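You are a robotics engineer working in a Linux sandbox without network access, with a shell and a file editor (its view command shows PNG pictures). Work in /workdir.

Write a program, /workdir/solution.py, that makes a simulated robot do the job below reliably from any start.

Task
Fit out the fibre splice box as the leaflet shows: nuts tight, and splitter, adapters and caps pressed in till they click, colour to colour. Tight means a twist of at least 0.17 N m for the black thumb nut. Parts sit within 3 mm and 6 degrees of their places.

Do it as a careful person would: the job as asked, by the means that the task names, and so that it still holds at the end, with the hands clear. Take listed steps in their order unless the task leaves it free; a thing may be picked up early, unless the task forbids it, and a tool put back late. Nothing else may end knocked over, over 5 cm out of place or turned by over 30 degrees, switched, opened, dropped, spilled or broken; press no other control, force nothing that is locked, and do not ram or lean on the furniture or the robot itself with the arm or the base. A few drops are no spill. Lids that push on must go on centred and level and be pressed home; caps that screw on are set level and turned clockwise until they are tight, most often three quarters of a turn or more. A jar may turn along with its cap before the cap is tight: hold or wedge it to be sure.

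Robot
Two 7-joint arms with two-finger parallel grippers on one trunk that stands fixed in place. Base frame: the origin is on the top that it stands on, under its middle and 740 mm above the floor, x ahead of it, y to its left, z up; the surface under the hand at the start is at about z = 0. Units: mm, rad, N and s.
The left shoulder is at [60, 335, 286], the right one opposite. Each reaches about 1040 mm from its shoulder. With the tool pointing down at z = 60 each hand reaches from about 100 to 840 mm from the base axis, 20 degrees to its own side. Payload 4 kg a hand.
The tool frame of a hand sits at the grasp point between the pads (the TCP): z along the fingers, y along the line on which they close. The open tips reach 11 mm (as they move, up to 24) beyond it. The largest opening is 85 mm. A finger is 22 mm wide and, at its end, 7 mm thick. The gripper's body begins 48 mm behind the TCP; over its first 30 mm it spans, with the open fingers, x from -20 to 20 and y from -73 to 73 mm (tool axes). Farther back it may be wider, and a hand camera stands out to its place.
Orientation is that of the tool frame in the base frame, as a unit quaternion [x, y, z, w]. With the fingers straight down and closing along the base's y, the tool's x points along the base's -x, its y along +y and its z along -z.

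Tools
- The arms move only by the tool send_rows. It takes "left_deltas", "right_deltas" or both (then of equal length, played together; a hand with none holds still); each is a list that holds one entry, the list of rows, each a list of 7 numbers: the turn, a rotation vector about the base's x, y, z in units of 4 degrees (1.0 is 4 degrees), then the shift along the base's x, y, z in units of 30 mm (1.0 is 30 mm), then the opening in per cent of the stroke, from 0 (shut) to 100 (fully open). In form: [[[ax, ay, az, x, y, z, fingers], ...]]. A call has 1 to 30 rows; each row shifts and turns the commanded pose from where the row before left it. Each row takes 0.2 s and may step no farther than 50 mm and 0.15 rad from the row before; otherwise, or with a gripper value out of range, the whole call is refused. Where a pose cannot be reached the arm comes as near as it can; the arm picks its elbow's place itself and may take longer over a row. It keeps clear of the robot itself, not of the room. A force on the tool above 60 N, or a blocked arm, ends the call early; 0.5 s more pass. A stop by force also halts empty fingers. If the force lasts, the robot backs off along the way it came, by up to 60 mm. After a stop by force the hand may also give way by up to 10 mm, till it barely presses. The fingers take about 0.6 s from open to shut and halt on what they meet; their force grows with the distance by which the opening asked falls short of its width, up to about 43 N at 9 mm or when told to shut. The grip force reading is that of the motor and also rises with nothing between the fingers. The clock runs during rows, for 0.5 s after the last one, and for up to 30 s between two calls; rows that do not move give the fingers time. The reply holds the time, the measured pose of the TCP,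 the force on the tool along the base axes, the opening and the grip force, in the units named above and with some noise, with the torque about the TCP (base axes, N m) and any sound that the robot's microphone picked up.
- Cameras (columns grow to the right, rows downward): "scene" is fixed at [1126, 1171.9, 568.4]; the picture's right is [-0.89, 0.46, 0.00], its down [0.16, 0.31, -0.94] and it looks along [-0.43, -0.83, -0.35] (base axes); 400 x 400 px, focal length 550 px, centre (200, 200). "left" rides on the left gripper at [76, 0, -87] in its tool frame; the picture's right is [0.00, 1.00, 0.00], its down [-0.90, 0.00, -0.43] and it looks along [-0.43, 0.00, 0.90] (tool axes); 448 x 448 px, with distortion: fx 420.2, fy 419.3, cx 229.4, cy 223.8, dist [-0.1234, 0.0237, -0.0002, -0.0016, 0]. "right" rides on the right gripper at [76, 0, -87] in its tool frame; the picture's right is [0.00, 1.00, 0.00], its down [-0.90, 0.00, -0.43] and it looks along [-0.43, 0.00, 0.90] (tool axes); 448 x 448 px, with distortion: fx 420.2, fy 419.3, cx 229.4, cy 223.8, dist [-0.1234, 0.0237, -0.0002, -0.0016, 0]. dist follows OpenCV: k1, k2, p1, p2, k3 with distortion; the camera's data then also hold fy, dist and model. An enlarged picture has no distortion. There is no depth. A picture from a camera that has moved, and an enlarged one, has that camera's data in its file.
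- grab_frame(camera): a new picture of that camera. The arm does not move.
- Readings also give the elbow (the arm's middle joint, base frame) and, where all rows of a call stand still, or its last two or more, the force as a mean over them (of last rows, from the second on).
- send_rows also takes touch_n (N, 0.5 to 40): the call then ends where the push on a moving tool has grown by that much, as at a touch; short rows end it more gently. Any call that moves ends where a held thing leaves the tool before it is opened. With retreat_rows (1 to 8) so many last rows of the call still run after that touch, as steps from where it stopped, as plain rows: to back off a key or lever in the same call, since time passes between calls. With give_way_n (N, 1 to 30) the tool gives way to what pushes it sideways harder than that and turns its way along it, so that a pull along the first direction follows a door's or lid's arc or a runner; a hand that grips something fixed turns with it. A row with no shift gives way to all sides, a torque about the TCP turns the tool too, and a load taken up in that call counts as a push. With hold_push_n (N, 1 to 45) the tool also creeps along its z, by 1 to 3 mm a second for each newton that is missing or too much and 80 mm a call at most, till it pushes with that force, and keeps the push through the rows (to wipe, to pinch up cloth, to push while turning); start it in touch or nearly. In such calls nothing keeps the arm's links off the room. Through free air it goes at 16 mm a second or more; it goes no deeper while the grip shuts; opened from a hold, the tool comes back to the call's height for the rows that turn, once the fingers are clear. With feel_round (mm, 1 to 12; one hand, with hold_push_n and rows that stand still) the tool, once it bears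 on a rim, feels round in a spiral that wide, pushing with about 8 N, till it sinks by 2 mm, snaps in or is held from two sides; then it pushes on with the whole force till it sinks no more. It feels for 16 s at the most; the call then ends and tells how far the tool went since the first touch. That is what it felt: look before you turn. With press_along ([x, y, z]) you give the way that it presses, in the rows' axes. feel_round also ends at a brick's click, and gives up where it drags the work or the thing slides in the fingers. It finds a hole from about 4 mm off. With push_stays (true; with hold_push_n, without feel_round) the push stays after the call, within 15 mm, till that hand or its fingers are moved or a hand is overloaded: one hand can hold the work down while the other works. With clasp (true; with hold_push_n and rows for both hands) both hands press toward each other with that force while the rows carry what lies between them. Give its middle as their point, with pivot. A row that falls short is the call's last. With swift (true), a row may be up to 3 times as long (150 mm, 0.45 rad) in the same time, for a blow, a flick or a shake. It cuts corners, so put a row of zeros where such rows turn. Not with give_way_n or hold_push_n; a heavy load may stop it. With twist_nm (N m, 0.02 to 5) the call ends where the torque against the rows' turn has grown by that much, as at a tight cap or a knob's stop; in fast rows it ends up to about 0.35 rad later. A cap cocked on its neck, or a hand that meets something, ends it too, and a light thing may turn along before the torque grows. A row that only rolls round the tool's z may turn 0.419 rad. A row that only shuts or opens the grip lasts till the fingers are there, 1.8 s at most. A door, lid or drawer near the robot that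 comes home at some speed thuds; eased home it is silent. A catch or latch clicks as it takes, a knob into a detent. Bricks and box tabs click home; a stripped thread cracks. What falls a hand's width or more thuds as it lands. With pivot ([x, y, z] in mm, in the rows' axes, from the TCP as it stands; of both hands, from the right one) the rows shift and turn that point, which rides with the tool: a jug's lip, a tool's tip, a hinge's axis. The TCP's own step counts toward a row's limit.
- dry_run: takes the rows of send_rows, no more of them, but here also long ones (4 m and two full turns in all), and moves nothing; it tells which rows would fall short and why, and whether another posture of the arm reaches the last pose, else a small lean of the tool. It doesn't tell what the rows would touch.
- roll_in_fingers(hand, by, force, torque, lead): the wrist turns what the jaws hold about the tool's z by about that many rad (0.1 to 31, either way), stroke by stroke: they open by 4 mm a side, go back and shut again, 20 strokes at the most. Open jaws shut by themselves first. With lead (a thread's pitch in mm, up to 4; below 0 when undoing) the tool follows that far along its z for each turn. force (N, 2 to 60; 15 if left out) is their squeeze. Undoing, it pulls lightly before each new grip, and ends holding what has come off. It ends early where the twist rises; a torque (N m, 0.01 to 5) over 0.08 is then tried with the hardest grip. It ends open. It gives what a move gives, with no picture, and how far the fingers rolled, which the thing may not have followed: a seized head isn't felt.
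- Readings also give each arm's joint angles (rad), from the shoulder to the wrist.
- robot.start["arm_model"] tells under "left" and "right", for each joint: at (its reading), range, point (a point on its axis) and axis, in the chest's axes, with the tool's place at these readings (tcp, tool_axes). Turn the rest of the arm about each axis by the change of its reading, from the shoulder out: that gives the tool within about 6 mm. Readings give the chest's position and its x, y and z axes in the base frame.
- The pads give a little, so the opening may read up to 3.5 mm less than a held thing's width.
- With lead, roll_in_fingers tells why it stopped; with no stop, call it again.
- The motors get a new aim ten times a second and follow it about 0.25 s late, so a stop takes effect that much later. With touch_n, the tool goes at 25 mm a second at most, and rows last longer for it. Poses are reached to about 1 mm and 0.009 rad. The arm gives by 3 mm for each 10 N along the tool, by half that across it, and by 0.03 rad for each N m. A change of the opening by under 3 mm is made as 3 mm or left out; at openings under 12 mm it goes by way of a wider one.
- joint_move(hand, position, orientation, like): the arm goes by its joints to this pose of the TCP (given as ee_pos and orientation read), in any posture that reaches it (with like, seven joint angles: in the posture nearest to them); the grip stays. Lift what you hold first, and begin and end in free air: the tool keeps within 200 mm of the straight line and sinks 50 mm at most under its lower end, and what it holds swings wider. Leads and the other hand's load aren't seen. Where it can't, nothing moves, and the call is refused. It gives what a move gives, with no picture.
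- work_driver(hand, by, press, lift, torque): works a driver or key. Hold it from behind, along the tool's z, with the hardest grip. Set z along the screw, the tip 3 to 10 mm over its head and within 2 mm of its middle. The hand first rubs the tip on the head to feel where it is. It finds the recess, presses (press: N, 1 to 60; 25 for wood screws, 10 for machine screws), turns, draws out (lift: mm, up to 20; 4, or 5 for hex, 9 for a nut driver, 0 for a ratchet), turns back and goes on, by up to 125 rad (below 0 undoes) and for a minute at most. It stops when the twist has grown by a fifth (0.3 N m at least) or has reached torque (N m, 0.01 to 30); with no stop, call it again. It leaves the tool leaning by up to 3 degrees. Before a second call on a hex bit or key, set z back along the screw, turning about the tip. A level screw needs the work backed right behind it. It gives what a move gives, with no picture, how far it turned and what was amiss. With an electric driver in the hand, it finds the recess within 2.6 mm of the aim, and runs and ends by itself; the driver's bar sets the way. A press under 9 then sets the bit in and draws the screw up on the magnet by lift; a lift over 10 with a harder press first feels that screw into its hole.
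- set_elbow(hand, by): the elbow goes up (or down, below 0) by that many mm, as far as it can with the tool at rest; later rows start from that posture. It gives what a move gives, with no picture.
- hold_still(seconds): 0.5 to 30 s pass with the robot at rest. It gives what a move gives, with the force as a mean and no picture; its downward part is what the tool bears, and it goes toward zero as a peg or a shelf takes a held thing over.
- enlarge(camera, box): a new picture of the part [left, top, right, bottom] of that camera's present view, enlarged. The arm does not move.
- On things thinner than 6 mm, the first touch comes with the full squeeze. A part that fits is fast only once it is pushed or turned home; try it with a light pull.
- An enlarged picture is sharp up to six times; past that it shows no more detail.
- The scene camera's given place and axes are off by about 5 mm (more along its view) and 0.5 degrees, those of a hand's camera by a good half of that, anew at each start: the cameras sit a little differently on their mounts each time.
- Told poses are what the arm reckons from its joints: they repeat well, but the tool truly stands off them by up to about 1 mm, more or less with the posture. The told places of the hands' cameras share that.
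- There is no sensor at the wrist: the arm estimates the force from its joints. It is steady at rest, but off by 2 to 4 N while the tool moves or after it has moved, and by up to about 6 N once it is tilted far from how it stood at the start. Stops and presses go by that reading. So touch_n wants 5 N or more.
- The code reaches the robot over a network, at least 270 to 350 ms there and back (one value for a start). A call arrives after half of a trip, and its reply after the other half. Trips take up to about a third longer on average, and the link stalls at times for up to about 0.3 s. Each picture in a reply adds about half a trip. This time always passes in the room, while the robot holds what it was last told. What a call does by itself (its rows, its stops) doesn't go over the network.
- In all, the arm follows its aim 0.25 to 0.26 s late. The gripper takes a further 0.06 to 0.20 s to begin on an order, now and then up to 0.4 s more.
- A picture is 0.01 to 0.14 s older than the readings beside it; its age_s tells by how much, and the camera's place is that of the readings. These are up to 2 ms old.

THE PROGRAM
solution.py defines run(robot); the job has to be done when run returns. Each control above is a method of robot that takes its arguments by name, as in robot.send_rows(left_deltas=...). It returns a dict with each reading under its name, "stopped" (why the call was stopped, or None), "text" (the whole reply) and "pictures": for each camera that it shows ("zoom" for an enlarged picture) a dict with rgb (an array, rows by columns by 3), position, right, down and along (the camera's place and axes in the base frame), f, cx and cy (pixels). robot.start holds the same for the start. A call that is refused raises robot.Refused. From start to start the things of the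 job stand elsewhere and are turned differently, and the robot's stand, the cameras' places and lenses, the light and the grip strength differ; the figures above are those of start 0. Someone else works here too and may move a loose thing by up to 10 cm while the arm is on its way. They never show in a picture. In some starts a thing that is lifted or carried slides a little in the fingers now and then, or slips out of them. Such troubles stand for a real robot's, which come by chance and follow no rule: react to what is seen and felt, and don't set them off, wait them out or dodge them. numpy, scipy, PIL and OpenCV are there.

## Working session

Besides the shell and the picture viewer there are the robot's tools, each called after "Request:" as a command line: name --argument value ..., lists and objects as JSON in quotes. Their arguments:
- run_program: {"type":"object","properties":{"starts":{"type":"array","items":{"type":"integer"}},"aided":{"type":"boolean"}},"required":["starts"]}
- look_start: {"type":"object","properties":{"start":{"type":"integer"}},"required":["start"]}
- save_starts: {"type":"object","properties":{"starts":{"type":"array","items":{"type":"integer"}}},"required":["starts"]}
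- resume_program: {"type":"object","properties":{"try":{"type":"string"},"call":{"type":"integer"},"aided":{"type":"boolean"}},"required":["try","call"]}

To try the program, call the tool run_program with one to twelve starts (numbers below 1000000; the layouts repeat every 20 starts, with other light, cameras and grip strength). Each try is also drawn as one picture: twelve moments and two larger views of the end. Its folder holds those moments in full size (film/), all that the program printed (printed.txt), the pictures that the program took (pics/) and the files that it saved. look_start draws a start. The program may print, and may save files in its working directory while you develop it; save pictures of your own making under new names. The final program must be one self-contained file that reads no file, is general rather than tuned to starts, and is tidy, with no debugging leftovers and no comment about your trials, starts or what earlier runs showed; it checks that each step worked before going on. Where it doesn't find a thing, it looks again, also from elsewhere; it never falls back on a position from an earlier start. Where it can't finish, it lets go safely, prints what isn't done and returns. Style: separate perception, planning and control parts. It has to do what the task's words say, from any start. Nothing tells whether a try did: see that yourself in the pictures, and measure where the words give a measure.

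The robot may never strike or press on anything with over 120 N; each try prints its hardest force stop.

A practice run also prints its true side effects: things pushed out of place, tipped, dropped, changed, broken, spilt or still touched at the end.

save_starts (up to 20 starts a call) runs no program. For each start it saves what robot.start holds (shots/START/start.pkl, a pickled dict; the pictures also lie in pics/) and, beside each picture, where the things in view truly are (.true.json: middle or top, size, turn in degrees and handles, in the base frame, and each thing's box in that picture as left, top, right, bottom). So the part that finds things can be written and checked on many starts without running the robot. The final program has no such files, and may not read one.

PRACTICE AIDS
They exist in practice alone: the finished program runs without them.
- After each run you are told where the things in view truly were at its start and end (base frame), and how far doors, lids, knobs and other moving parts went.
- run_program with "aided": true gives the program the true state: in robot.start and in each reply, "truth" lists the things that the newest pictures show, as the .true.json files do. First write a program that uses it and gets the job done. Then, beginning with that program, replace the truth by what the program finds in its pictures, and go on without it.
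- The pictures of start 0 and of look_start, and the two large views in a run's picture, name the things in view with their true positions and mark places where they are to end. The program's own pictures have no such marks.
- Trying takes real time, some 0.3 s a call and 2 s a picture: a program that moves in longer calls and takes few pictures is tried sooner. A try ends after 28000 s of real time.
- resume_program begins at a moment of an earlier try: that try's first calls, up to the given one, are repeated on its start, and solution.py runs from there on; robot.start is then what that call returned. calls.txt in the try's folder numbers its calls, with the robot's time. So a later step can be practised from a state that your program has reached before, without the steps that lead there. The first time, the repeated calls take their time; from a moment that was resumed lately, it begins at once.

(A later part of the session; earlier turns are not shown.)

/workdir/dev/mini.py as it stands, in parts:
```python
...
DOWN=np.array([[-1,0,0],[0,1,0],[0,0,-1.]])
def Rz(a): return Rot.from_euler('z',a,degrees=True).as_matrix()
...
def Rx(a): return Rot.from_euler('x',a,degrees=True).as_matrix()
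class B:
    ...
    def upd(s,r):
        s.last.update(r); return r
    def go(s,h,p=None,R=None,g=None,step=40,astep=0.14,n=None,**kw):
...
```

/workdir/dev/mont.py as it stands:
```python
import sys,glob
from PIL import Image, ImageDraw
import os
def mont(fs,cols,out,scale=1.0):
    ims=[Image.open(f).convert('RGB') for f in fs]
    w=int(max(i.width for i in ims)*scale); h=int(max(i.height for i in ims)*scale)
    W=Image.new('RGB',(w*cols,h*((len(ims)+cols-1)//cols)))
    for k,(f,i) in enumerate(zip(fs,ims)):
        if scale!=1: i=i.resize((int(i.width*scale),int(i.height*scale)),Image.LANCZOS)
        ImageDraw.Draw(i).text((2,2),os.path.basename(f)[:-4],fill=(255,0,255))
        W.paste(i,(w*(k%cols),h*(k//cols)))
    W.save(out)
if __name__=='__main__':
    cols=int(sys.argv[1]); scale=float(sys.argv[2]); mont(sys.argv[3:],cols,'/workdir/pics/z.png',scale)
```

Request:
run_program --starts '[0]' --aided true

```text
start 0: the program ran to its end; ended at 71 s after 51 calls; force stops 0; side effects: none; picture: runs/005_start0/film.png
truly, at the start (base frame, mm): splice box base middle [490.0, -20.0, 35.0], turned 90.0 degrees; cable grommet middle [373.0, 197.0, 13.0], turned 169.0 degrees; cable grommet middle [431.0, 420.0, 13.0], turned 7.0 degrees; slack fibre drum middle [653.0, -170.0, 13.0], turned -154.0 degrees; blue splice cassette middle [517.0, -301.0, 6.0], turned 111.0 degrees; orange splice cassette middle [343.0, -122.0, 6.0], turned 99.0 degrees; green splice cassette middle [626.0, -324.0, 6.0], turned 85.0 degrees; cassette cover middle [360.0, -374.0, 9.0], turned -25.0 degrees; blue bulkhead adapter middle [622.0, 415.0, 12.0], turned 14.0 degrees; blue sealing cap middle [506.0, 360.0, 9.0], turned -39.0 degrees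; green bulkhead adapter middle [686.0, 60.0, 12.0], turned 21.0 degrees; green sealing cap middle [433.0, 307.0, 9.0], turned -123.0 degrees; red bulkhead adapter middle [628.0, 73.0, 12.0], turned -105.0 degrees; red sealing cap middle [630.0, -44.0, 9.0], turned -126.0 degrees; yellow bulkhead adapter middle [336.0, 95.0, 12.0], turned -22.0 degrees; yellow sealing cap middle [600.0, 240.0, 9.0], turned 81.0 degrees
truly, at the end (base frame, mm): splice box base middle [490.0, -20.0, 35.0], turned 90.0 degrees; cable grommet middle [373.0, 197.0, 13.0], turned 169.0 degrees; cable grommet middle [431.0, 420.0, 13.0], turned 7.0 degrees; slack fibre drum middle [653.0, -170.0, 13.0], turned -154.0 degrees; blue splice cassette middle [517.0, -301.0, 6.0], turned 111.0 degrees; orange splice cassette middle [343.0, -122.0, 6.0], turned 99.0 degrees; green splice cassette middle [626.0, -324.0, 6.0], turned 85.0 degrees; cassette cover middle [360.0, -374.0, 9.0], turned -25.0 degrees; blue bulkhead adapter middle [622.0, 415.0, 12.0], turned 14.0 degrees; blue sealing cap middle [506.0, 360.0, 9.0], turned -39.0 degrees; green bulkhead adapter middle [686.0, 60.0, 12.0], turned 21.0 degrees; green sealing cap middle [433.0, 307.0, 9.0], turned -123.0 degrees; red bulkhead adapter middle [628.0, 73.0, 12.0], turned -105.0 degrees; red sealing cap middle [630.0, -44.0, 9.0], turned -126.0 degrees; yellow bulkhead adapter middle [336.0, 95.0, 12.0], turned -22.0 degrees; yellow sealing cap middle [600.0, 240.0, 9.0], turned 81.0 degrees
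 -> [ 450. -350.  300.] err [-0.2 -0.4  0.4] [ 0.1  0.  -0.1] F [0.8, 0.5, -2.7] gap 85.2 q [-0.892, 0.463, -1.246, 1.616, 0.445, 1.384, 2.737] []
[450.1, -349.9, 300.2]
[450.1, -350.0, 300.2]
[450.1, -350.0, 300.2]
[450.1, -350.0, 300.2]
left -> [353.5  95.  116.2] err [-0.6  0.4 -0.8] [0.  0.1 0. ] F [1.6, -1.8, 0.6] gap 85.2 q [0.309, 0.489, -0.492, 2.009, 0.339, 0.726, 2.133] []
left -> [399.2 197.   87.6] err [0.1 0.  0.4] [-0.2  0.1  0. ] F [1.6, -0.9, -0.4] gap 85.2 q [0.037, 0.524, -0.449, 2.075, 0.375, 0.62, 2.402] []
left -> [535.2 360.   78. ] err [-0.5  0.6 -0.1] [ 0.  -0.1 -0.1] F [0.2, -1.0, 0.6] gap 85.2 q [-0.363, 0.726, -0.468, 1.709, 0.428, 0.806, 2.841] []
left -> [441.  447.4  78. ] err [ 0.4 -0.5  0.3] [ 0.2 -0.   0.4] F [1.3, -0.2, 0.7] gap 85.2 q [-0.403, 0.553, -0.145, 1.983, 0.134, 0.613, 2.084] []
left -> [650.3 422.1  78. ] err [-0.1 -0.5 -0.7] [ 0.1  0.4 -0.2] F [0.3, -0.2, 2.0] gap 85.2 q [-0.337, 0.939, -0.38, 1.197, 0.347, 1.075, 2.833] []
left -> [653.3  66.2  87.6] err [-0.8  0.2  0.3] [ 0.1 -0.5 -0.3] F [3.1, -0.2, 0.3] gap 85.2 q [0.246, 1.049, -0.459, 0.934, 0.426, 1.23, 2.773] []
left -> [634.8  98.3  87.6] err [0.2 0.8 0.3] [-0.3  0.   0.4] F [0.9, -0.6, -0.5] gap 85.2 q [0.314, 0.939, -0.141, 1.096, 0.12, 1.114, 1.375] []
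left -> [488.2 180.  211.9] err [-0.4  0.7  0.5] [ 0.  -0.1 -0.1] F [1.8, -1.2, -0.1] gap 85.2 q [-0.026, 0.489, -0.539, 1.614, 0.274, 1.114, 2.56] []
left -> [450. 350. 300.] err [-0.6 -0.2  0.3] [-0.1 -0.2 -0.2] F [1.4, -1.9, -1.8] gap 85.2 q [-0.48, 0.253, -0.543, 1.63, 0.133, 1.293, 3.06] []
right -> [ 440.  -148.8   87.6] err [ 0.6 -0.8  0. ] [ 0.2 -0.2 -0.2] F [-0.9, -1.2, -0.7] gap 85.2 q [-0.243, 1.578, -1.916, 1.88, 1.471, 1.899, 3.058] []
right -> [ 466.2 -175.    87.6] err [ 0.2 -0.1  0.1] [0.  0.1 0. ] F [-0.1, -2.0, -1.6] gap 85.2 q [-0.36, 1.396, -1.703, 1.827, 1.367, 1.653, 1.653] []
right -> [ 679.2 -170.    87.6] err [-0.5  0.1 -0.4] [0.  0.6 0.3] F [0.1, -3.1, 0.3] gap 85.2 q [-0.136, 1.433, -1.632, 0.948, 1.487, 1.707, 2.325] []
right -> [ 643.5 -324.   110.2] err [0.1 0.  1.1] [ 0.3 -0.5 -0.1] F [1.1, -1.7, -0.3] gap 85.2 q [-0.499, 1.401, -1.688, 1.237, 1.45, 1.726, 2.382] []
right -> [ 627.5 -306.6  110.2] err [ 6.6 -9.8 -0.6] [  0.4  -0.1 -43.3] F [-0.7, -0.1, 1.2] gap 85.2 q [-0.445, 1.573, -1.99, 1.276, 1.7, 1.963, 3.065] []
right -> [ 367.4 -358.2  110.2] err [-0.6 -0.4 -0. ] [ 0.1 -0.5 -0.2] F [0.6, -0.9, 0.2] gap 85.2 q [-0.908, 1.388, -1.901, 2.217, 1.23, 1.71, 2.908] []
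```

```bash
cd /workdir; head -c 700 runs/005_start0/printed.txt; echo; python3 dev/mont.py 4 1 runs/005_start0/pics/*zoom.png
```

```text
[{'name': 'splice box base', 'centre': [490.0, -20.0, 35.0], 'size': [260.0, 190.0, 69.0], 'yaw': 90.0, 'tilt': 0, 'foot_top_z': [0.0, 69.0]}, {'name': 'cable grommet', 'centre': [373.0, 197.0, 13.0], 'size': [15.0, 24.0, 26.0], 'yaw': 169.0, 'tilt': 0, 'foot_top_z': [0.0, 26.0]}]
right -> [ 450. -350.  300.] err [-0.2 -0.4  0.4] [ 0.1  0.  -0.1] F [0.8, 0.5, -2.7] gap 85.2 q [-0.892, 0.463, -1.246, 1.616, 0.445, 1.384, 2.737] []
[450.1, -349.9, 300.2]
[450.1, -350.0, 300.2]
[450.1, -350.0, 300.2]
[450.1, -350.0, 300.2]
left -> [353.5  95.  116.2] err [-0.6  0.4 -0.8] [0.  0.1 0. ] F [1.6, -1.8, 0.6] gap 85.2 q [0.309, 0.489, -0.492, 2.009, 0.339, 0.726, 2.133] []
left -> [399.2 197.   87.6]
```

View /workdir/pics/z.png

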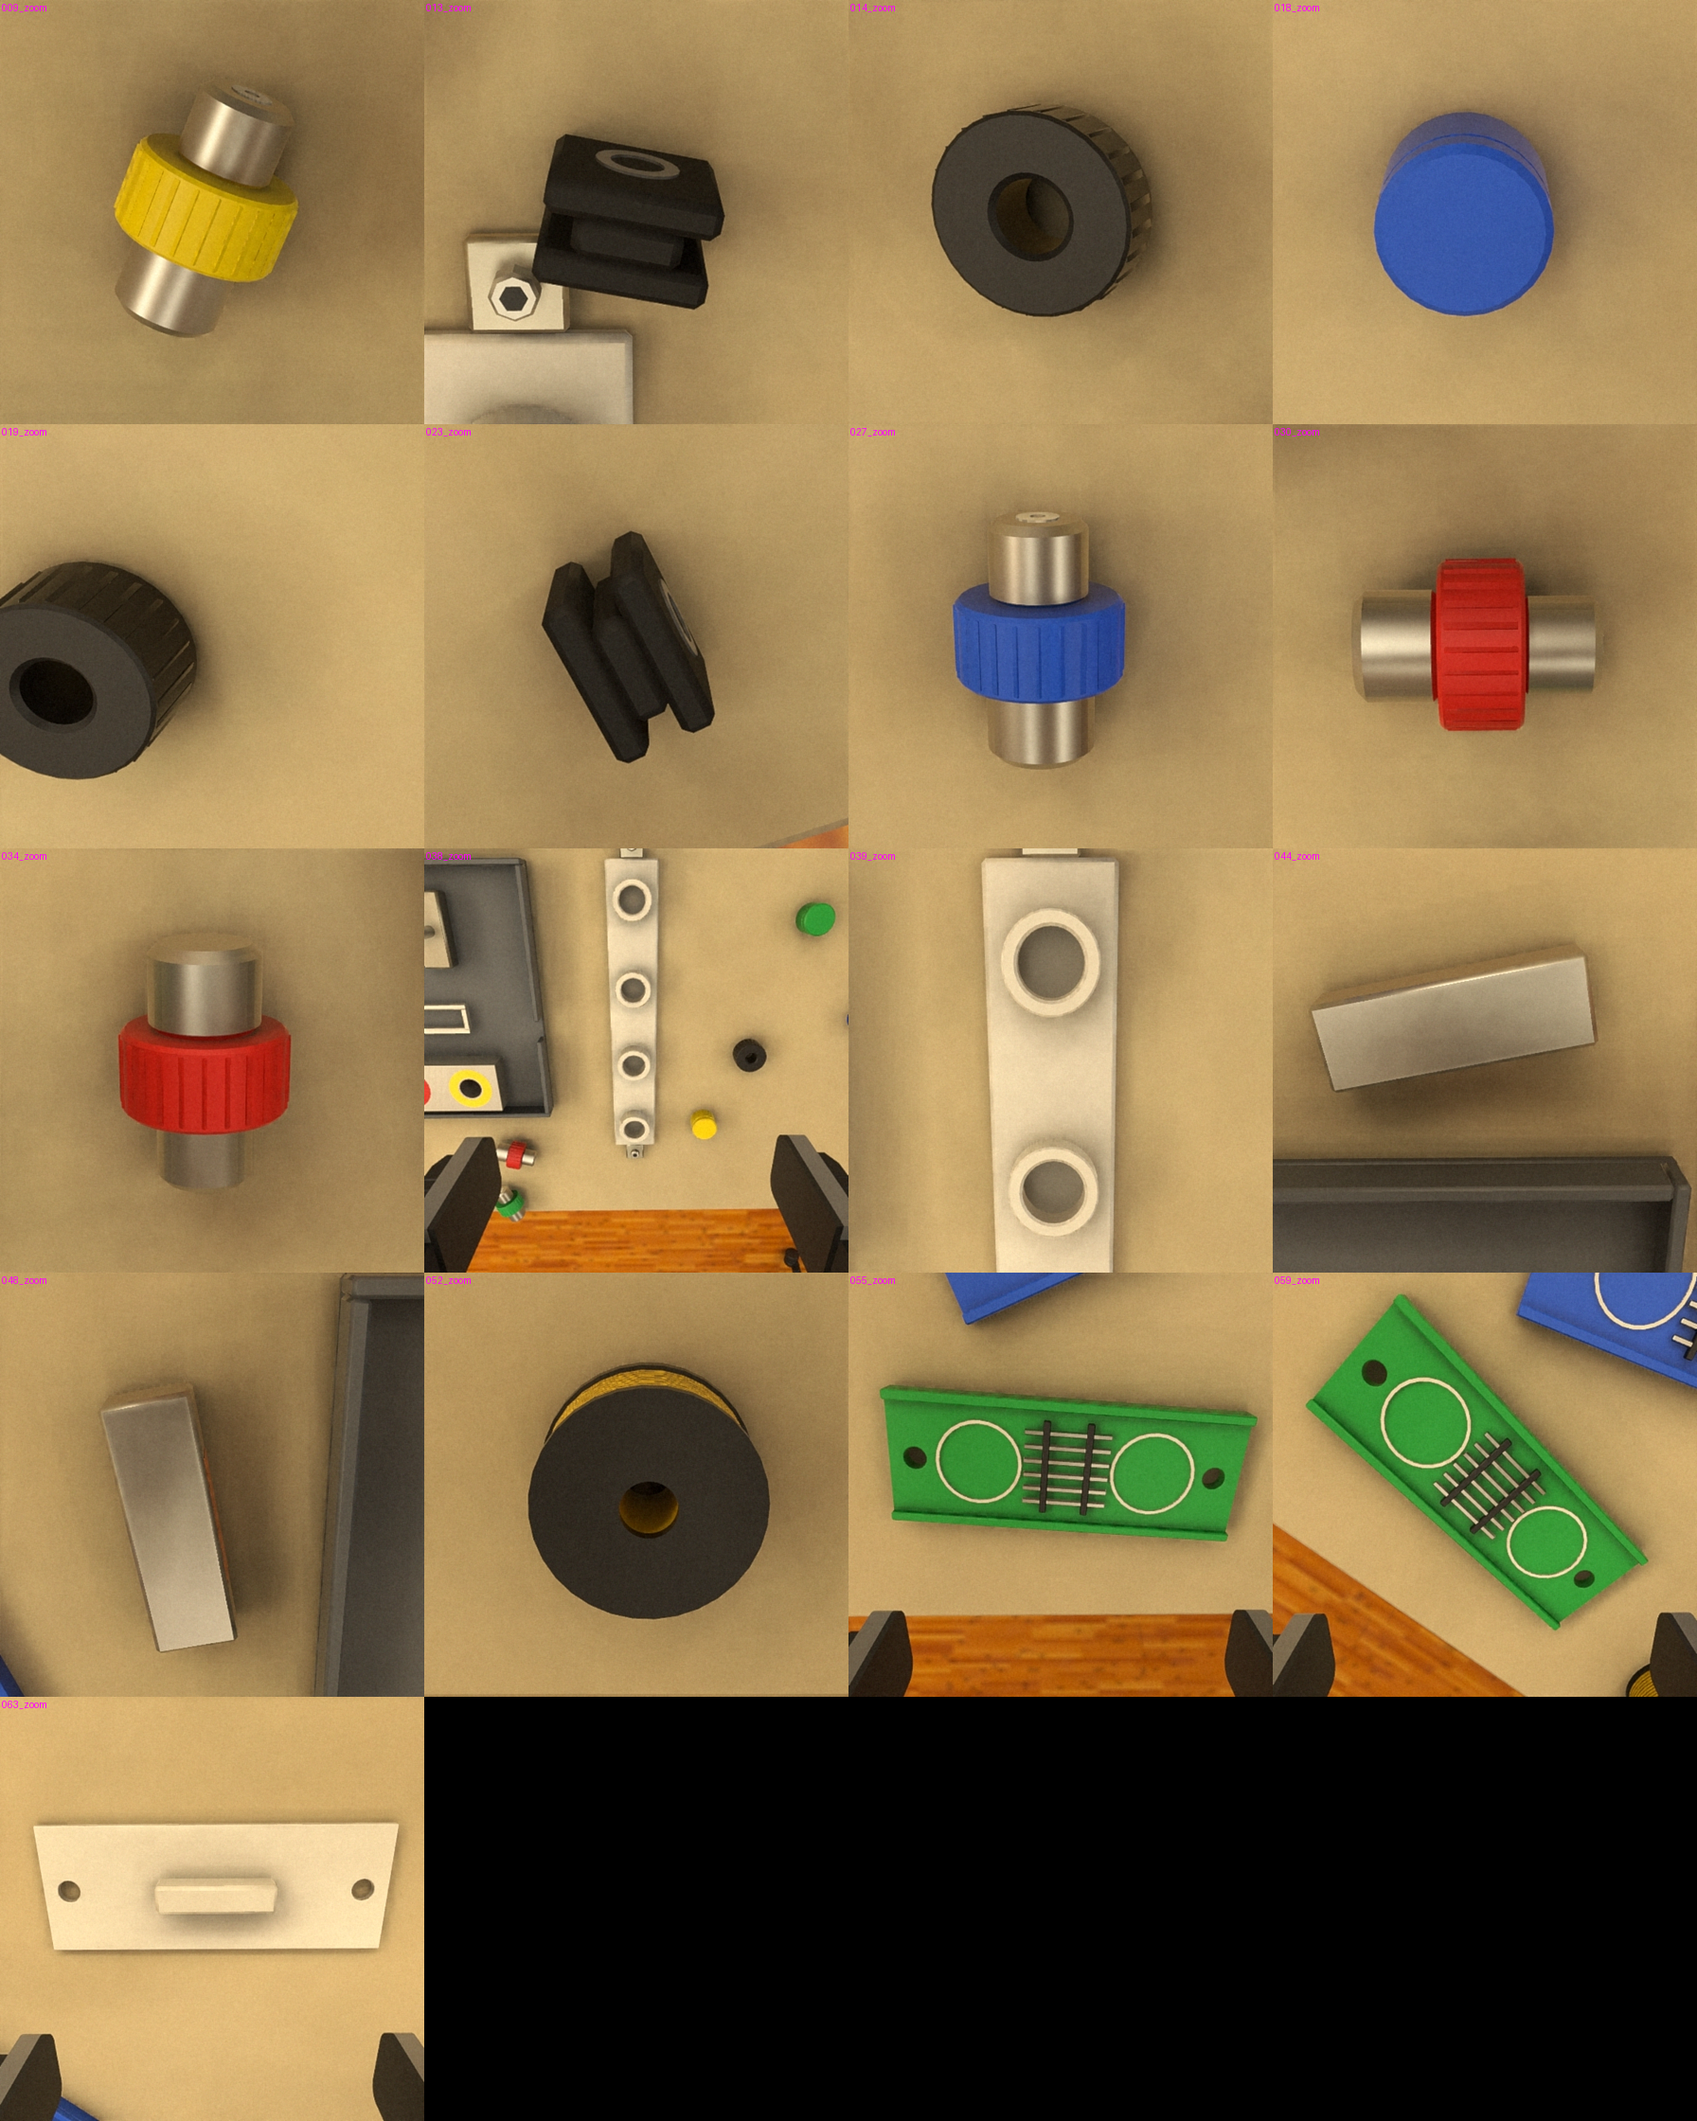

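```bash
cd /workdir; python3 - <<'E'
import pickle,numpy as np
from scipy.spatial.transform import Rotation as Rot
np.set_printoptions(precision=3,suppress=True,linewidth=200)
for i in range(0,20,3):
    s=pickle.load(open(f'shots/{i}/start.pkl','rb'))
    for h in ('left','right'):
        R=Rot.from_quat(s[h+'_orientation']).as_matrix(); p=np.array(s[h+'_ee_pos']); c=s['pictures'][h]
        print(i,h,R.T@(c['position']-p),R.T@c['right'],R.T@c['along'],c['f'],c['fy'],c['cx'],c['cy'],c['dist'][:2])
E
cat runs/005_start0/pics/009_zoom.json; echo; cat runs/005_start0/pics/038_zoom.json
cat dev/mini.py > solution.py; cat >> solution.py <<'E'
import pickle
def run(robot):
    b=B(robot); out=[]
    def snap(h,boxes=([0,0,448,448],)):
        b.upd(robot.hold_still(seconds=0.7))
        for bx in boxes:
            r=robot.enlarge(camera=h,box=bx); out.append((h,dict(b.last,pictures=None),r['pictures']['zoom']))
    Q=[[0,0,448,448],[0,0,224,224],[224,0,448,224],[0,130,224,354],[224,130,448,354]]
    b.go('right',[450,-400,300])
    L='left'
    for yaw,z in ((0,190),(90,190),(180,190),(270,190),(45,130),(225,130)):
        R=Rz(yaw)@DOWN
        b.go(L,None,Rz(yaw-20)@DOWN if yaw else R) if yaw!=45 else (b.go(L,None,Rz(150)@DOWN),b.go(L,None,R))
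        b.go(L,np.array([490,-20,z])+R@np.array([-10,0,0.]),R); snap(L,Q)
    b.go(L,[490,200,250],Rz(90)@DOWN)
    b.go(L,[490,30,130],Rx(-40)@Rz(-90)@DOWN@Rz(180)); snap(L,Q)
    b.go(L,[490,200,250],Rz(90)@DOWN)
    b.go(L,[490,200,250],Rz(0)@DOWN)
    b.go(L,[490,300,250],Rz(0)@DOWN)
    L='right'
    for yaw,z in ((0,190),(-90,190),(-180,190)):
        R=Rz(yaw)@DOWN
        b.go(L,np.array([490,-20,z])+R@np.array([-10,0,0.]),R); snap(L,Q)
    pickle.dump(out,open('views.pkl','wb'))
E
```

```text
0 left [ 75.8    -0.052 -86.   ] [ 0.001  1.    -0.   ] [-0.431  0.     0.902] 420.2 419.3 229.4 223.8 [-0.123  0.024]
0 right [ 76.027  -1.    -86.352] [-0.002  1.    -0.001] [-0.43   0.     0.903] 420.2 419.3 229.4 223.8 [-0.123  0.024]
3 left [ 75.572   0.3   -85.849] [-0.001  1.    -0.   ] [-0.431  0.     0.903] 420.2 419.3 229.4 223.8 [-0.123  0.024]
3 right [ 76.   -1.2 -86.1] [-0.001  1.    -0.001] [-0.431  0.     0.903] 420.2 419.3 229.4 223.8 [-0.123  0.024]
6 left [ 75.5     0.128 -86.   ] [ 0.001  1.    -0.001] [-0.43   0.001  0.902] 420.2 419.3 229.4 223.8 [-0.123  0.024]
6 right [ 76.027  -1.3   -86.352] [-0.001  1.    -0.   ] [-0.43   0.     0.903] 420.2 419.3 229.4 223.8 [-0.123  0.024]
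9 left [ 75.728   0.18  -86.052] [-0.001  1.    -0.002] [-0.428  0.001  0.904] 420.2 419.3 229.4 223.8 [-0.123  0.024]
9 right [ 76.3  -1.4 -86.2] [ 0.  1. -0.] [-0.429  0.     0.903] 420.2 419.3 229.4 223.8 [-0.123  0.024]
12 left [ 76.658  -0.017 -85.707] [-0.001  1.    -0.001] [-0.428  0.     0.904] 420.2 419.3 229.4 223.8 [-0.123  0.024]
12 right [ 76.1  -1.2 -86.4] [-0.  1.  0.] [-0.429 -0.     0.903] 420.2 419.3 229.4 223.8 [-0.123  0.024]
15 left [ 75.427   0.2   -86.451] [-0.     1.     0.001] [-0.429 -0.001  0.903] 420.2 419.3 229.4 223.8 [-0.123  0.024]
15 right [ 76.072  -1.1   -86.048] [-0.001  1.     0.001] [-0.431 -0.001  0.903] 420.2 419.3 229.4 223.8 [-0.123  0.024]
18 left [ 75.4   0.1 -86.1] [ 0.     1.    -0.001] [-0.431  0.001  0.902] 420.2 419.3 229.4 223.8 [-0.123  0.024]
18 right [ 76.028  -1.5   -86.252] [-0.001  1.    -0.   ] [-0.431 -0.     0.902] 420.2 419.3 229.4 223.8 [-0.123  0.024]
{"position": [277.4, 95.9, 202.2], "right": [0.0014, 1.0, -0.001], "down": [0.9027, -0.0009, 0.4302], "along": [0.4301, -0.0016, -0.9027], "f": 1458.9, "cx": 230.2, "cy": 440.2, "age_s": 0.035}
{"position": [412.3, 180.3, 298.3], "right": [0.0024, 1.0, 0.0028], "down": [0.9025, -0.0034, 0.4308], "along": [0.4308, 0.0015, -0.9025], "f": 415.1, "cx": 225.1, "cy": 237.7, "age_s": 0.033}
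```

Request:
run_program --starts '[0]'

```text
start 0: the program ran to its end; ended at 97 s after 82 calls; force stops 0; side effects: none; picture: runs/006_start0/film.png
truly, at the start (base frame, mm): splice box base middle [490.0, -20.0, 35.0], turned 90.0 degrees; cable grommet middle [373.0, 197.0, 13.0], turned 169.0 degrees; cable grommet middle [431.0, 420.0, 13.0], turned 7.0 degrees; slack fibre drum middle [653.0, -170.0, 13.0], turned -154.0 degrees; blue splice cassette middle [517.0, -301.0, 6.0], turned 111.0 degrees; orange splice cassette middle [343.0, -122.0, 6.0], turned 99.0 degrees; green splice cassette middle [626.0, -324.0, 6.0], turned 85.0 degrees; cassette cover middle [360.0, -374.0, 9.0], turned -25.0 degrees; blue bulkhead adapter middle [622.0, 415.0, 12.0], turned 14.0 degrees; blue sealing cap middle [506.0, 360.0, 9.0], turned -39.0 degrees; green bulkhead adapter middle [686.0, 60.0, 12.0], turned 21.0 degrees; green sealing cap middle [433.0, 307.0, 9.0], turned -123.0 degrees; red bulkhead adapter middle [628.0, 73.0, 12.0], turned -105.0 degrees; red sealing cap middle [630.0, -44.0, 9.0], turned -126.0 degrees; yellow bulkhead adapter middle [336.0, 95.0, 12.0], turned -22.0 degrees; yellow sealing cap middle [600.0, 240.0, 9.0], turned 81.0 degrees
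truly, at the end (base frame, mm): splice box base middle [490.0, -20.0, 35.0], turned 90.0 degrees; cable grommet middle [373.0, 197.0, 13.0], turned 169.0 degrees; cable grommet middle [431.0, 420.0, 13.0], turned 7.0 degrees; slack fibre drum middle [653.0, -170.0, 13.0], turned -154.0 degrees; blue splice cassette middle [517.0, -301.0, 6.0], turned 111.0 degrees; orange splice cassette middle [343.0, -122.0, 6.0], turned 99.0 degrees; green splice cassette middle [626.0, -324.0, 6.0], turned 85.0 degrees; cassette cover middle [360.0, -374.0, 9.0], turned -25.0 degrees; blue bulkhead adapter middle [622.0, 415.0, 12.0], turned 14.0 degrees; blue sealing cap middle [506.0, 360.0, 9.0], turned -39.0 degrees; green bulkhead adapter middle [686.0, 60.0, 12.0], turned 21.0 degrees; green sealing cap middle [433.0, 307.0, 9.0], turned -123.0 degrees; red bulkhead adapter middle [628.0, 73.0, 12.0], turned -105.0 degrees; red sealing cap middle [630.0, -44.0, 9.0], turned -126.0 degrees; yellow bulkhead adapter middle [336.0, 95.0, 12.0], turned -22.0 degrees; yellow sealing cap middle [600.0, 240.0, 9.0], turned 81.0 degrees
ft -> [490.   -9.8 190.5] err [-0.4 -0.2  0.1] [0.  0.  0.2] F [1.4, 0.4, -0.4] gap 85.2 q [0.771, 0.658, 0.188, 1.307, -0.124, 1.189, -0.23] []
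left -> [480. -20. 190.] err [ 0.   0.  -0.6] [0.  0.1 0. ] F [1.1, 0.4, 0.7] gap 85.2 q [0.857, 0.661, 0.298, 1.318, -0.195, 1.192, -0.546] []
left -> [480.2 -19.9 189.7] err [ 0.2 -0.1 -0.8] [0.1 0.1 0.2] F [0.6, -1.9, 0.1] gap 85.2 q [1.007, 0.7, 0.581, 1.319, -0.382, 1.234, -1.634] []
left -> [490. -30. 190.] err [-0.1  0.4  1.2] [-0.1  0.2  0.2] F [0.7, -0.2, 0.5] gap 85.2 q [1.028, 0.742, 0.654, 1.262, -0.447, 1.283, -1.951] []
left -> [489.8 -29.4 191.2] err [ 0.3  0.2 -0.2] [ 0.1 -0.3 -0.4] F [1.1, -0.2, 1.4] gap 85.2 q [0.777, 0.682, 0.154, 1.255, -0.099, 1.208, -0.093] []
left -> [490.1 -29.2 191. ] err [ 0.  -0.5 -0.7] [ 0.1 -0.1  0. ] F [2.1, -0.4, 1.1] gap 85.2 q [0.546, 0.71, -0.29, 1.236, 0.202, 1.225, 1.517] []
left -> [497.1 -12.9 130. ] err [-0.6 -0.1  0.1] [-0.2  0.2  0.3] F [0.7, -0.4, 0.9] gap 85.2 q [0.506, 0.763, -0.286, 1.349, 0.218, 1.061, 1.529] []
left -> [497.  -12.5 130.2] err [-0.5 -0.4 -0.3] [-0.1  0.1  0.3] F [1.9, -1.2, 0.4] gap 85.2 q [0.904, 0.761, 0.44, 1.372, -0.342, 1.084, -0.85] []
left -> [482.9 -27.1 130. ] err [0.6 0.5 0. ] [-0.2 -0.2 -0.4] F [1.8, -0.9, 0.9] gap 85.2 q [0.983, 0.77, 0.522, 1.382, -0.401, 1.093, -1.176] []
left -> [490. 200. 250.] err [ 0.  -0.6  1.5] [-0.2 -0.4  0.2] F [0.6, -1.4, -0.2] gap 85.2 q [0.295, 0.377, 0.007, 1.573, -0.005, 1.185, 1.281] []
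left -> [490.  30. 130.] err [ 0.1 -0.2 -0.2] [ 0.1  0.3 -0.4] F [1.1, -0.6, 1.9] gap 85.2 q [-0.058, 0.709, -0.431, 1.834, -0.754, 0.6, 1.946] []
left -> [490. 200. 250.] err [0.1 0.4 0.4] [-0.  -0.3  0. ] F [2.4, -1.9, 1.0] gap 85.2 q [0.325, 0.377, 0.049, 1.576, -0.017, 1.182, 1.299] []
left -> [490. 200. 250.] err [ 0.5  0.6 -0.2] [ 0.  -0.2  0.2] F [1.1, -0.2, 1.6] gap 85.2 q [0.073, 0.403, -0.314, 1.562, 0.133, 1.192, 2.726] []
left -> [490. 300. 250.] err [-1.1  0.3 -0.6] [0.1 0.2 0. ] F [2.6, -1.0, 1.3] gap 85.2 q [-0.119, 0.36, -0.258, 1.62, 0.099, 1.178, 2.979] []
right -> [500. -20. 190.] err [ 0.9 -1.   0.4] [ 0.  -0.1  0. ] F [-0.4, -1.2, -0.6] gap 85.2 q [0.154, 0.815, -0.915, 1.323, 0.642, 1.306, 2.066] []
right -> [490. -30. 190.] err [-0.1  0.7 -0.1] [ 0.2  0.  -0.2] F [-0.1, -0.4, -0.5] gap 85.2 q [0.293, 0.674, -0.557, 1.389, 0.361, 1.178, 0.679] []
right -> [480. -20. 190.] err [0.7 0.7 0.1] [ 0.  0. -0.] F [0.7, -2.2, -1.6] gap 85.2 q [0.545, 0.611, -0.152, 1.401, 0.096, 1.136, -0.71] []
```

```bash
cd /workdir; python3 - <<'E'
import pickle,numpy as np
from scipy.spatial.transform import Rotation as Rot
np.set_printoptions(precision=4,suppress=True,linewidth=200)
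V=pickle.load(open('runs/006_start0/views.pkl','rb'))
for h,s,c in V[::5]:
    R=Rot.from_quat(s[h+'_orientation']).as_matrix(); p=np.array(s[h+'_ee_pos'])
    print(h,p,R.T@(c['position']-p),R.T@c['right'],R.T@c['along'],c['f'],c['cx'],c['cy'])
for h,s,c in V[:5]: print(c['position'],c['right'],c['along'],c['f'],c['cx'],c['cy'],c['rgb'].shape)
E
f=(runs/006_start0/pics/*zoom.png); python3 dev/mont.py 3 1 ${f[0]} ${f[5]} ${f[10]} ${f[30]} ${f[31]} ${f[32]} ${f[33]} ${f[34]} ${f[22]}
```

```text
left [500.  -19.9 190.2] [ 75.6722  -0.0722 -86.0489] [-0.001   1.     -0.0003] [-0.4317 -0.0001  0.9019] 389.3 228.7 223.6
left [490.   -9.8 190.5] [ 75.6      0.0351 -85.6001] [-0.0015  1.      0.002 ] [-0.4311 -0.0024  0.9023] 389.3 228.7 223.6
left [480.2 -19.9 189.7] [ 75.3288  -0.0017 -85.9508] [0.0002 1.     0.0011] [-0.4288 -0.0009  0.9035] 389.3 228.7 223.6
left [489.8 -29.4 191.2] [ 75.6565   0.3643 -86.0154] [-0.0009  1.      0.0008] [-0.4294 -0.0011  0.9031] 389.3 228.7 223.6
left [497.  -12.5 130.2] [ 75.7629   0.066  -86.1628] [ 0.0004  1.     -0.0003] [-0.4316  0.0004  0.9021] 389.3 228.7 223.6
left [483.5 -26.6 130. ] [ 75.5488   0.2294 -86.0746] [-0.0006  1.      0.0015] [-0.4301 -0.0016  0.9028] 389.3 228.7 223.6
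left [489.9  29.7 129.8] [ 75.4957  -0.2204 -86.2578] [-0.0008  1.      0.0002] [-0.4315 -0.0005  0.902 ] 389.3 228.7 223.6
right [500.9 -21.  190.4] [ 76.0278  -1.1    -86.1522] [-0.0014  1.     -0.0008] [-0.4304  0.0001  0.9026] 389.3 228.7 223.6
right [490.  -29.3 190.1] [ 75.8396  -1.6142 -86.0858] [-0.0006  1.     -0.0012] [-0.4285  0.001   0.9036] 389.3 228.7 223.6
right [480.7 -19.4 190.2] [ 76.2775  -1.0228 -86.1501] [-0.0022  1.      0.0017] [-0.4302 -0.0024  0.9027] 389.3 228.7 223.6
[424.5 -19.8 276.4] [ 0.001   1.     -0.0017] [ 0.4299 -0.0019 -0.9028] 389.3 228.7 223.6 (448, 448, 3)
[424.5 -19.8 276.4] [ 0.001   1.     -0.0017] [ 0.4299 -0.0019 -0.9029] 779.7 457.3 447.4 (448, 448, 3)
[424.5 -19.8 276.4] [ 0.001   1.     -0.0017] [ 0.43   -0.0019 -0.9028] 778.8 10.3 447.4 (448, 448, 3)
[424.5 -19.8 276.4] [ 0.001   1.     -0.0017] [ 0.43   -0.0019 -0.9028] 800.6 458.2 186.8 (448, 448, 3)
[424.5 -19.8 276.4] [ 0.001   1.     -0.0017] [ 0.43   -0.0019 -0.9028] 799.9 10.1 186.8 (448, 448, 3)
```

View /workdir/pics/z.png

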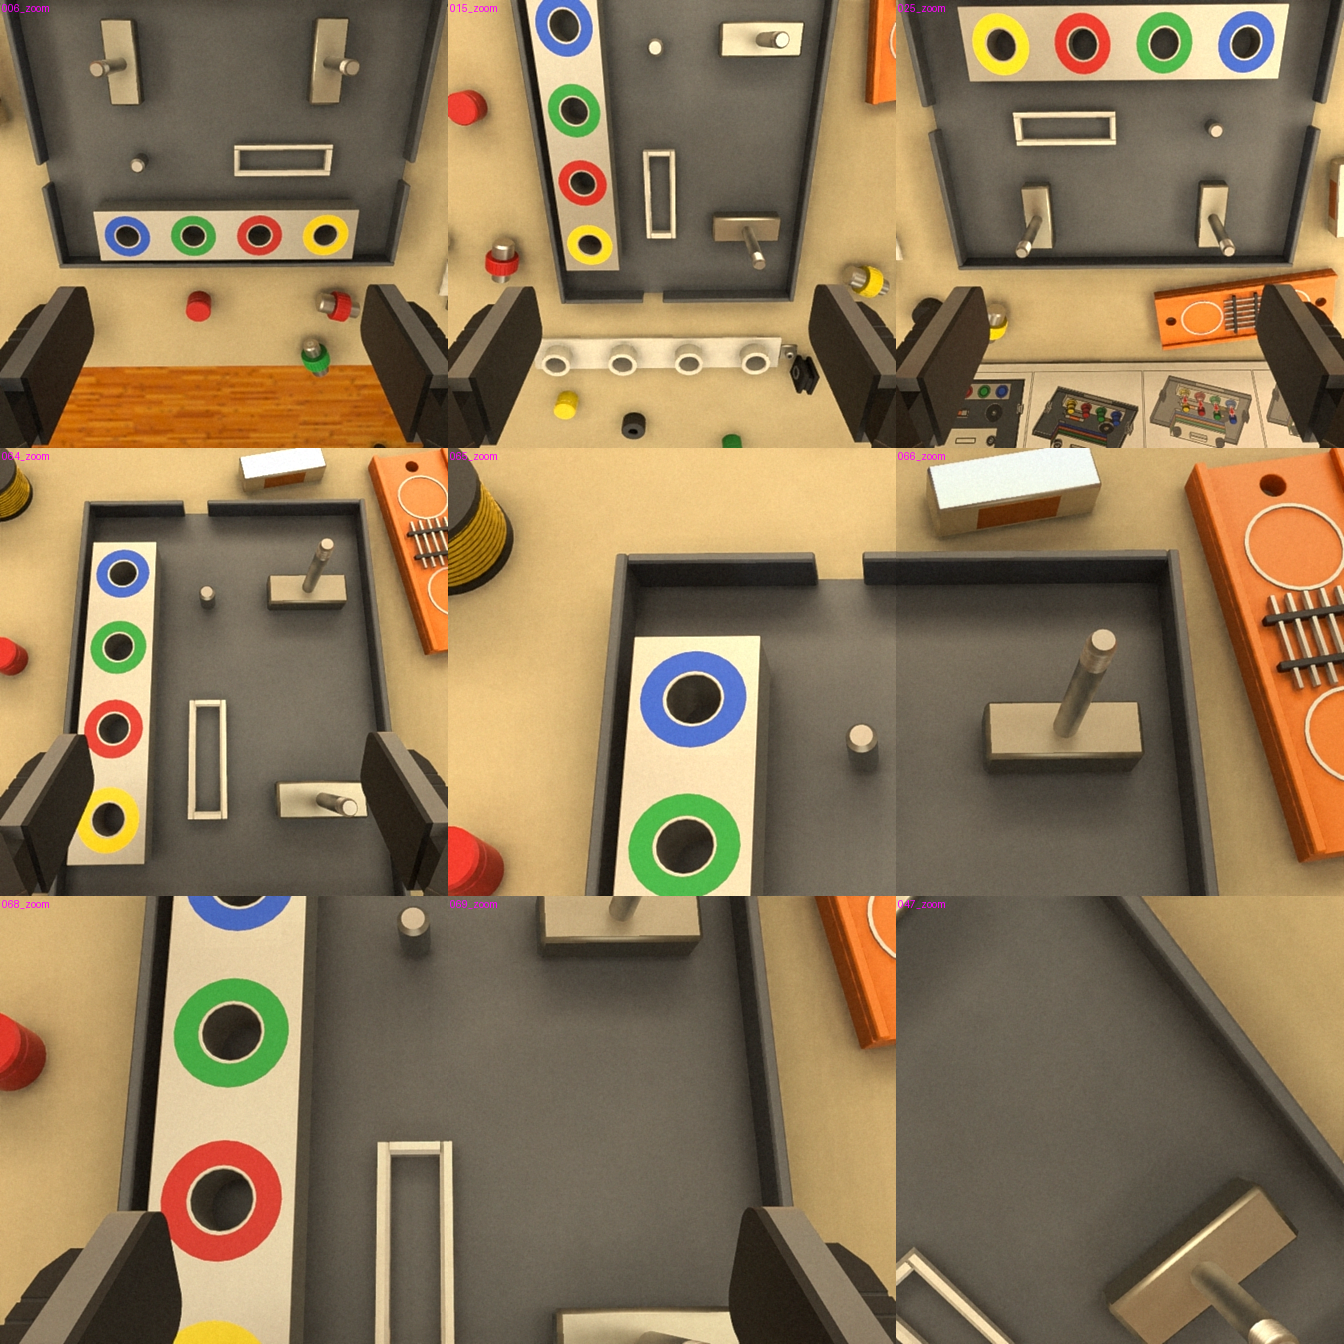

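```bash
cd /workdir; cat > dev/meas.py <<'E'
import numpy as np, cv2, pickle, json
from scipy.spatial.transform import Rotation as Rot
from scipy.optimize import least_squares
np.set_printoptions(precision=3,suppress=True,linewidth=200)
def T(R=np.eye(3),p=(0,0,0)):
    M=np.eye(4); M[:3,:3]=R; M[:3,3]=p; return M
def tw(v): return T(Rot.from_rotvec(v[3:6]).as_matrix(),v[:3])
def planar(x,y,yaw,z=0): return T(Rot.from_euler('z',yaw).as_matrix(),(x,y,z))
def ap(M,P): return np.asarray(P)@M[:3,:3].T+M[:3,3]
class V:
    def __init__(s,c,h=None):
        R=np.array([c['right'],c['down'],c['along']]).T; u,_,w=np.linalg.svd(R)
        s.told=T(u@w,c['position']); s.f=c['f']; s.c=np.array([c['cx'],c['cy']])-0.5; s.rgb=c['rgb']; s.h=h; s.pose=s.told
        s.img=s.rgb.astype(np.float32)
    def proj(s,P,pose=None):
        pose=s.pose if pose is None else pose
        Q=(np.asarray(P)-pose[:3,3])@pose[:3,:3]; return Q[...,:2]/Q[...,2:]*s.f+s.c
    def back(s,uv,z):
        d=np.c_[(np.atleast_2d(uv)-s.c)/s.f,np.ones(len(np.atleast_2d(uv)))]@s.pose[:3,:3].T
        return s.pose[:3,3]+d*((z-s.pose[2,3])/d[:,2:])
def load(f,h=None):
    c=json.load(open(f[:-4]+'.json')); c['rgb']=cv2.imread(f)[...,::-1].copy(); return V(c,h)
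def ortho(v,M,xr,yr,z,res,grid=10):
    X,Y=np.meshgrid(np.arange(xr[0],xr[1],res),np.arange(yr[1],yr[0],-res))
    uv=v.proj(ap(M,np.stack([X,Y,np.full_like(X,z)],-1))).astype(np.float32)
    o=cv2.remap(v.rgb,uv[...,0],uv[...,1],cv2.INTER_CUBIC)
    if grid:
        for x in range(int(np.ceil(xr[0]/grid))*grid,int(xr[1]),grid):
            for y in range(int(np.ceil(yr[0]/grid))*grid,int(yr[1])+1,grid):
                cv2.circle(o,(round((x-xr[0])/res),round((yr[1]-y)/res)),2 if x%(5*grid)==0 and y%(5*grid)==0 else 0,(255,0,255),-1)
    return o
def save(ims,cols,f='/workdir/pics/z.png'):
    h=max(i.shape[0] for i in ims); w=max(i.shape[1] for i in ims)
    W=np.zeros((h*((len(ims)+cols-1)//cols),w*cols,3),np.uint8)
    for k,i in enumerate(ims): W[h*(k//cols):h*(k//cols)+i.shape[0],w*(k%cols):w*(k%cols)+i.shape[1]]=i
    cv2.imwrite(f,W[...,::-1])
def edges(v,uv,n,reach,sign=None):
    s=np.arange(-reach-1.5,reach+1.51,0.5); t=np.c_[-n[:,1],n[:,0]]
    pr=0
    for k in (-1,0,1):
        G=(uv[:,None]+k*t[:,None]+s[None,:,None]*n[:,None]).astype(np.float32)
        pr=pr+cv2.remap(v.img,G[...,0],G[...,1],cv2.INTER_CUBIC)/3
    g=pr[:,4:]-pr[:,:-4]; s=s[2:-2]
    m=np.linalg.norm(g,axis=2)
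    if sign is not None: m=m*((g.sum(2)*sign[:,None])>=0)
    pk=(m[:,1:-1]>=m[:,2:])&(m[:,1:-1]>m[:,:-2])
    sc=m[:,1:-1]*pk*np.exp(-0.5*(s[1:-1]/reach)**2)
    i=sc.argmax(1)+1; r=np.arange(len(uv))
    a,b,c=m[r,i-1],m[r,i],m[r,i+1]
    off=s[i]+0.25*(a-c)/np.minimum(a-2*b+c,-1e-6)
    ok=(sc.max(1)>15)&(uv.min(1)>reach+2)&(uv.max(1)<v.img.shape[0]-reach-3)
    return off,ok
def circ(c,r,n=40):
    a=np.arange(n)*2*np.pi/n; return np.c_[c[0]+r*np.cos(a),c[1]+r*np.sin(a),np.full(n,c[2])],np.c_[-np.sin(a),np.cos(a),0*a]
def seg(a,b,n=12):
    a=np.array(a,float);b=np.array(b,float); t=(np.arange(n)+1)/(n+1); return a+t[:,None]*(b-a),np.tile((b-a)/np.linalg.norm(b-a),(n,1))
def rect(cx,cy,hx,hy,z,n=12):
    c=[(cx-hx,cy-hy,z),(cx+hx,cy-hy,z),(cx+hx,cy+hy,z),(cx-hx,cy+hy,z)]
    return cat([seg(c[i],c[(i+1)%4],n) for i in range(4)])
def cat(L): return np.vstack([l[0] for l in L]),np.vstack([l[1] for l in L])
def fit(views,x0,fn,reaches_mm,prior=None,verbose=True):
    """fn(x,i)->(P,Tn,campose[,sign])"""
    x=np.array(x0,float)
    for rm in reaches_mm:
        obs=[]
        for i,v in enumerate(views):
            o=fn(x,i); P,Tn,pose=o[:3]; uv=v.proj(P,pose); t=v.proj(P+0.1*Tn,pose)-uv; t/=np.linalg.norm(t,axis=1)[:,None]
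            n=np.c_[t[:,1],-t[:,0]]; sc=v.f/np.linalg.norm(P.mean(0)-pose[:3,3])
            off,ok=edges(v,uv,n,max(1.5,rm*sc),o[3] if len(o)>3 else None); obs.append((uv+off[:,None]*n,n,ok))
        def res(x,split=False):
            R=[]
            for i,v in enumerate(views):
                P,Tn,pose=fn(x,i)[:3]; q,n,ok=obs[i]; R.append(((v.proj(P,pose)-q)*n).sum(1)[ok])
            if split: return R
            if prior: R.append(prior(x))
            return np.concatenate(R)
        x=least_squares(res,x,loss='cauchy',f_scale=max(0.3,rm*0.6),x_scale='jac',max_nfev=15).x
    R=res(x,True)
    if verbose: print('med res',np.array([np.median(abs(r)) if len(r) else 0 for r in R]).round(2))
    return x,obs
def draw(v,P,pose=None,k=2):
    o=cv2.resize(v.rgb,None,fx=k,fy=k,interpolation=cv2.INTER_CUBIC)
    for u in v.proj(P,pose): 
        if abs(u).max()<5000: cv2.circle(o,tuple(np.round(((u+0.5)*k-0.5)*8).astype(int)),6,(255,0,255),-1,cv2.LINE_AA,3)
    return o
E
cat > dev/m1.py <<'E'
from meas import *
D=pickle.load(open('../runs/006_start0/views.pkl','rb'))
Vs=[V(c,h) for h,s,c in D]
B=planar(490,-20,np.pi/2)
save([ortho(Vs[k],B,(-140,140),(-100,100),z,0.33) for k,z in ((0,22),(10,22),(0,8),(10,8))],2)
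E
cd dev; python3 m1.py
```

```text
(no output)
```

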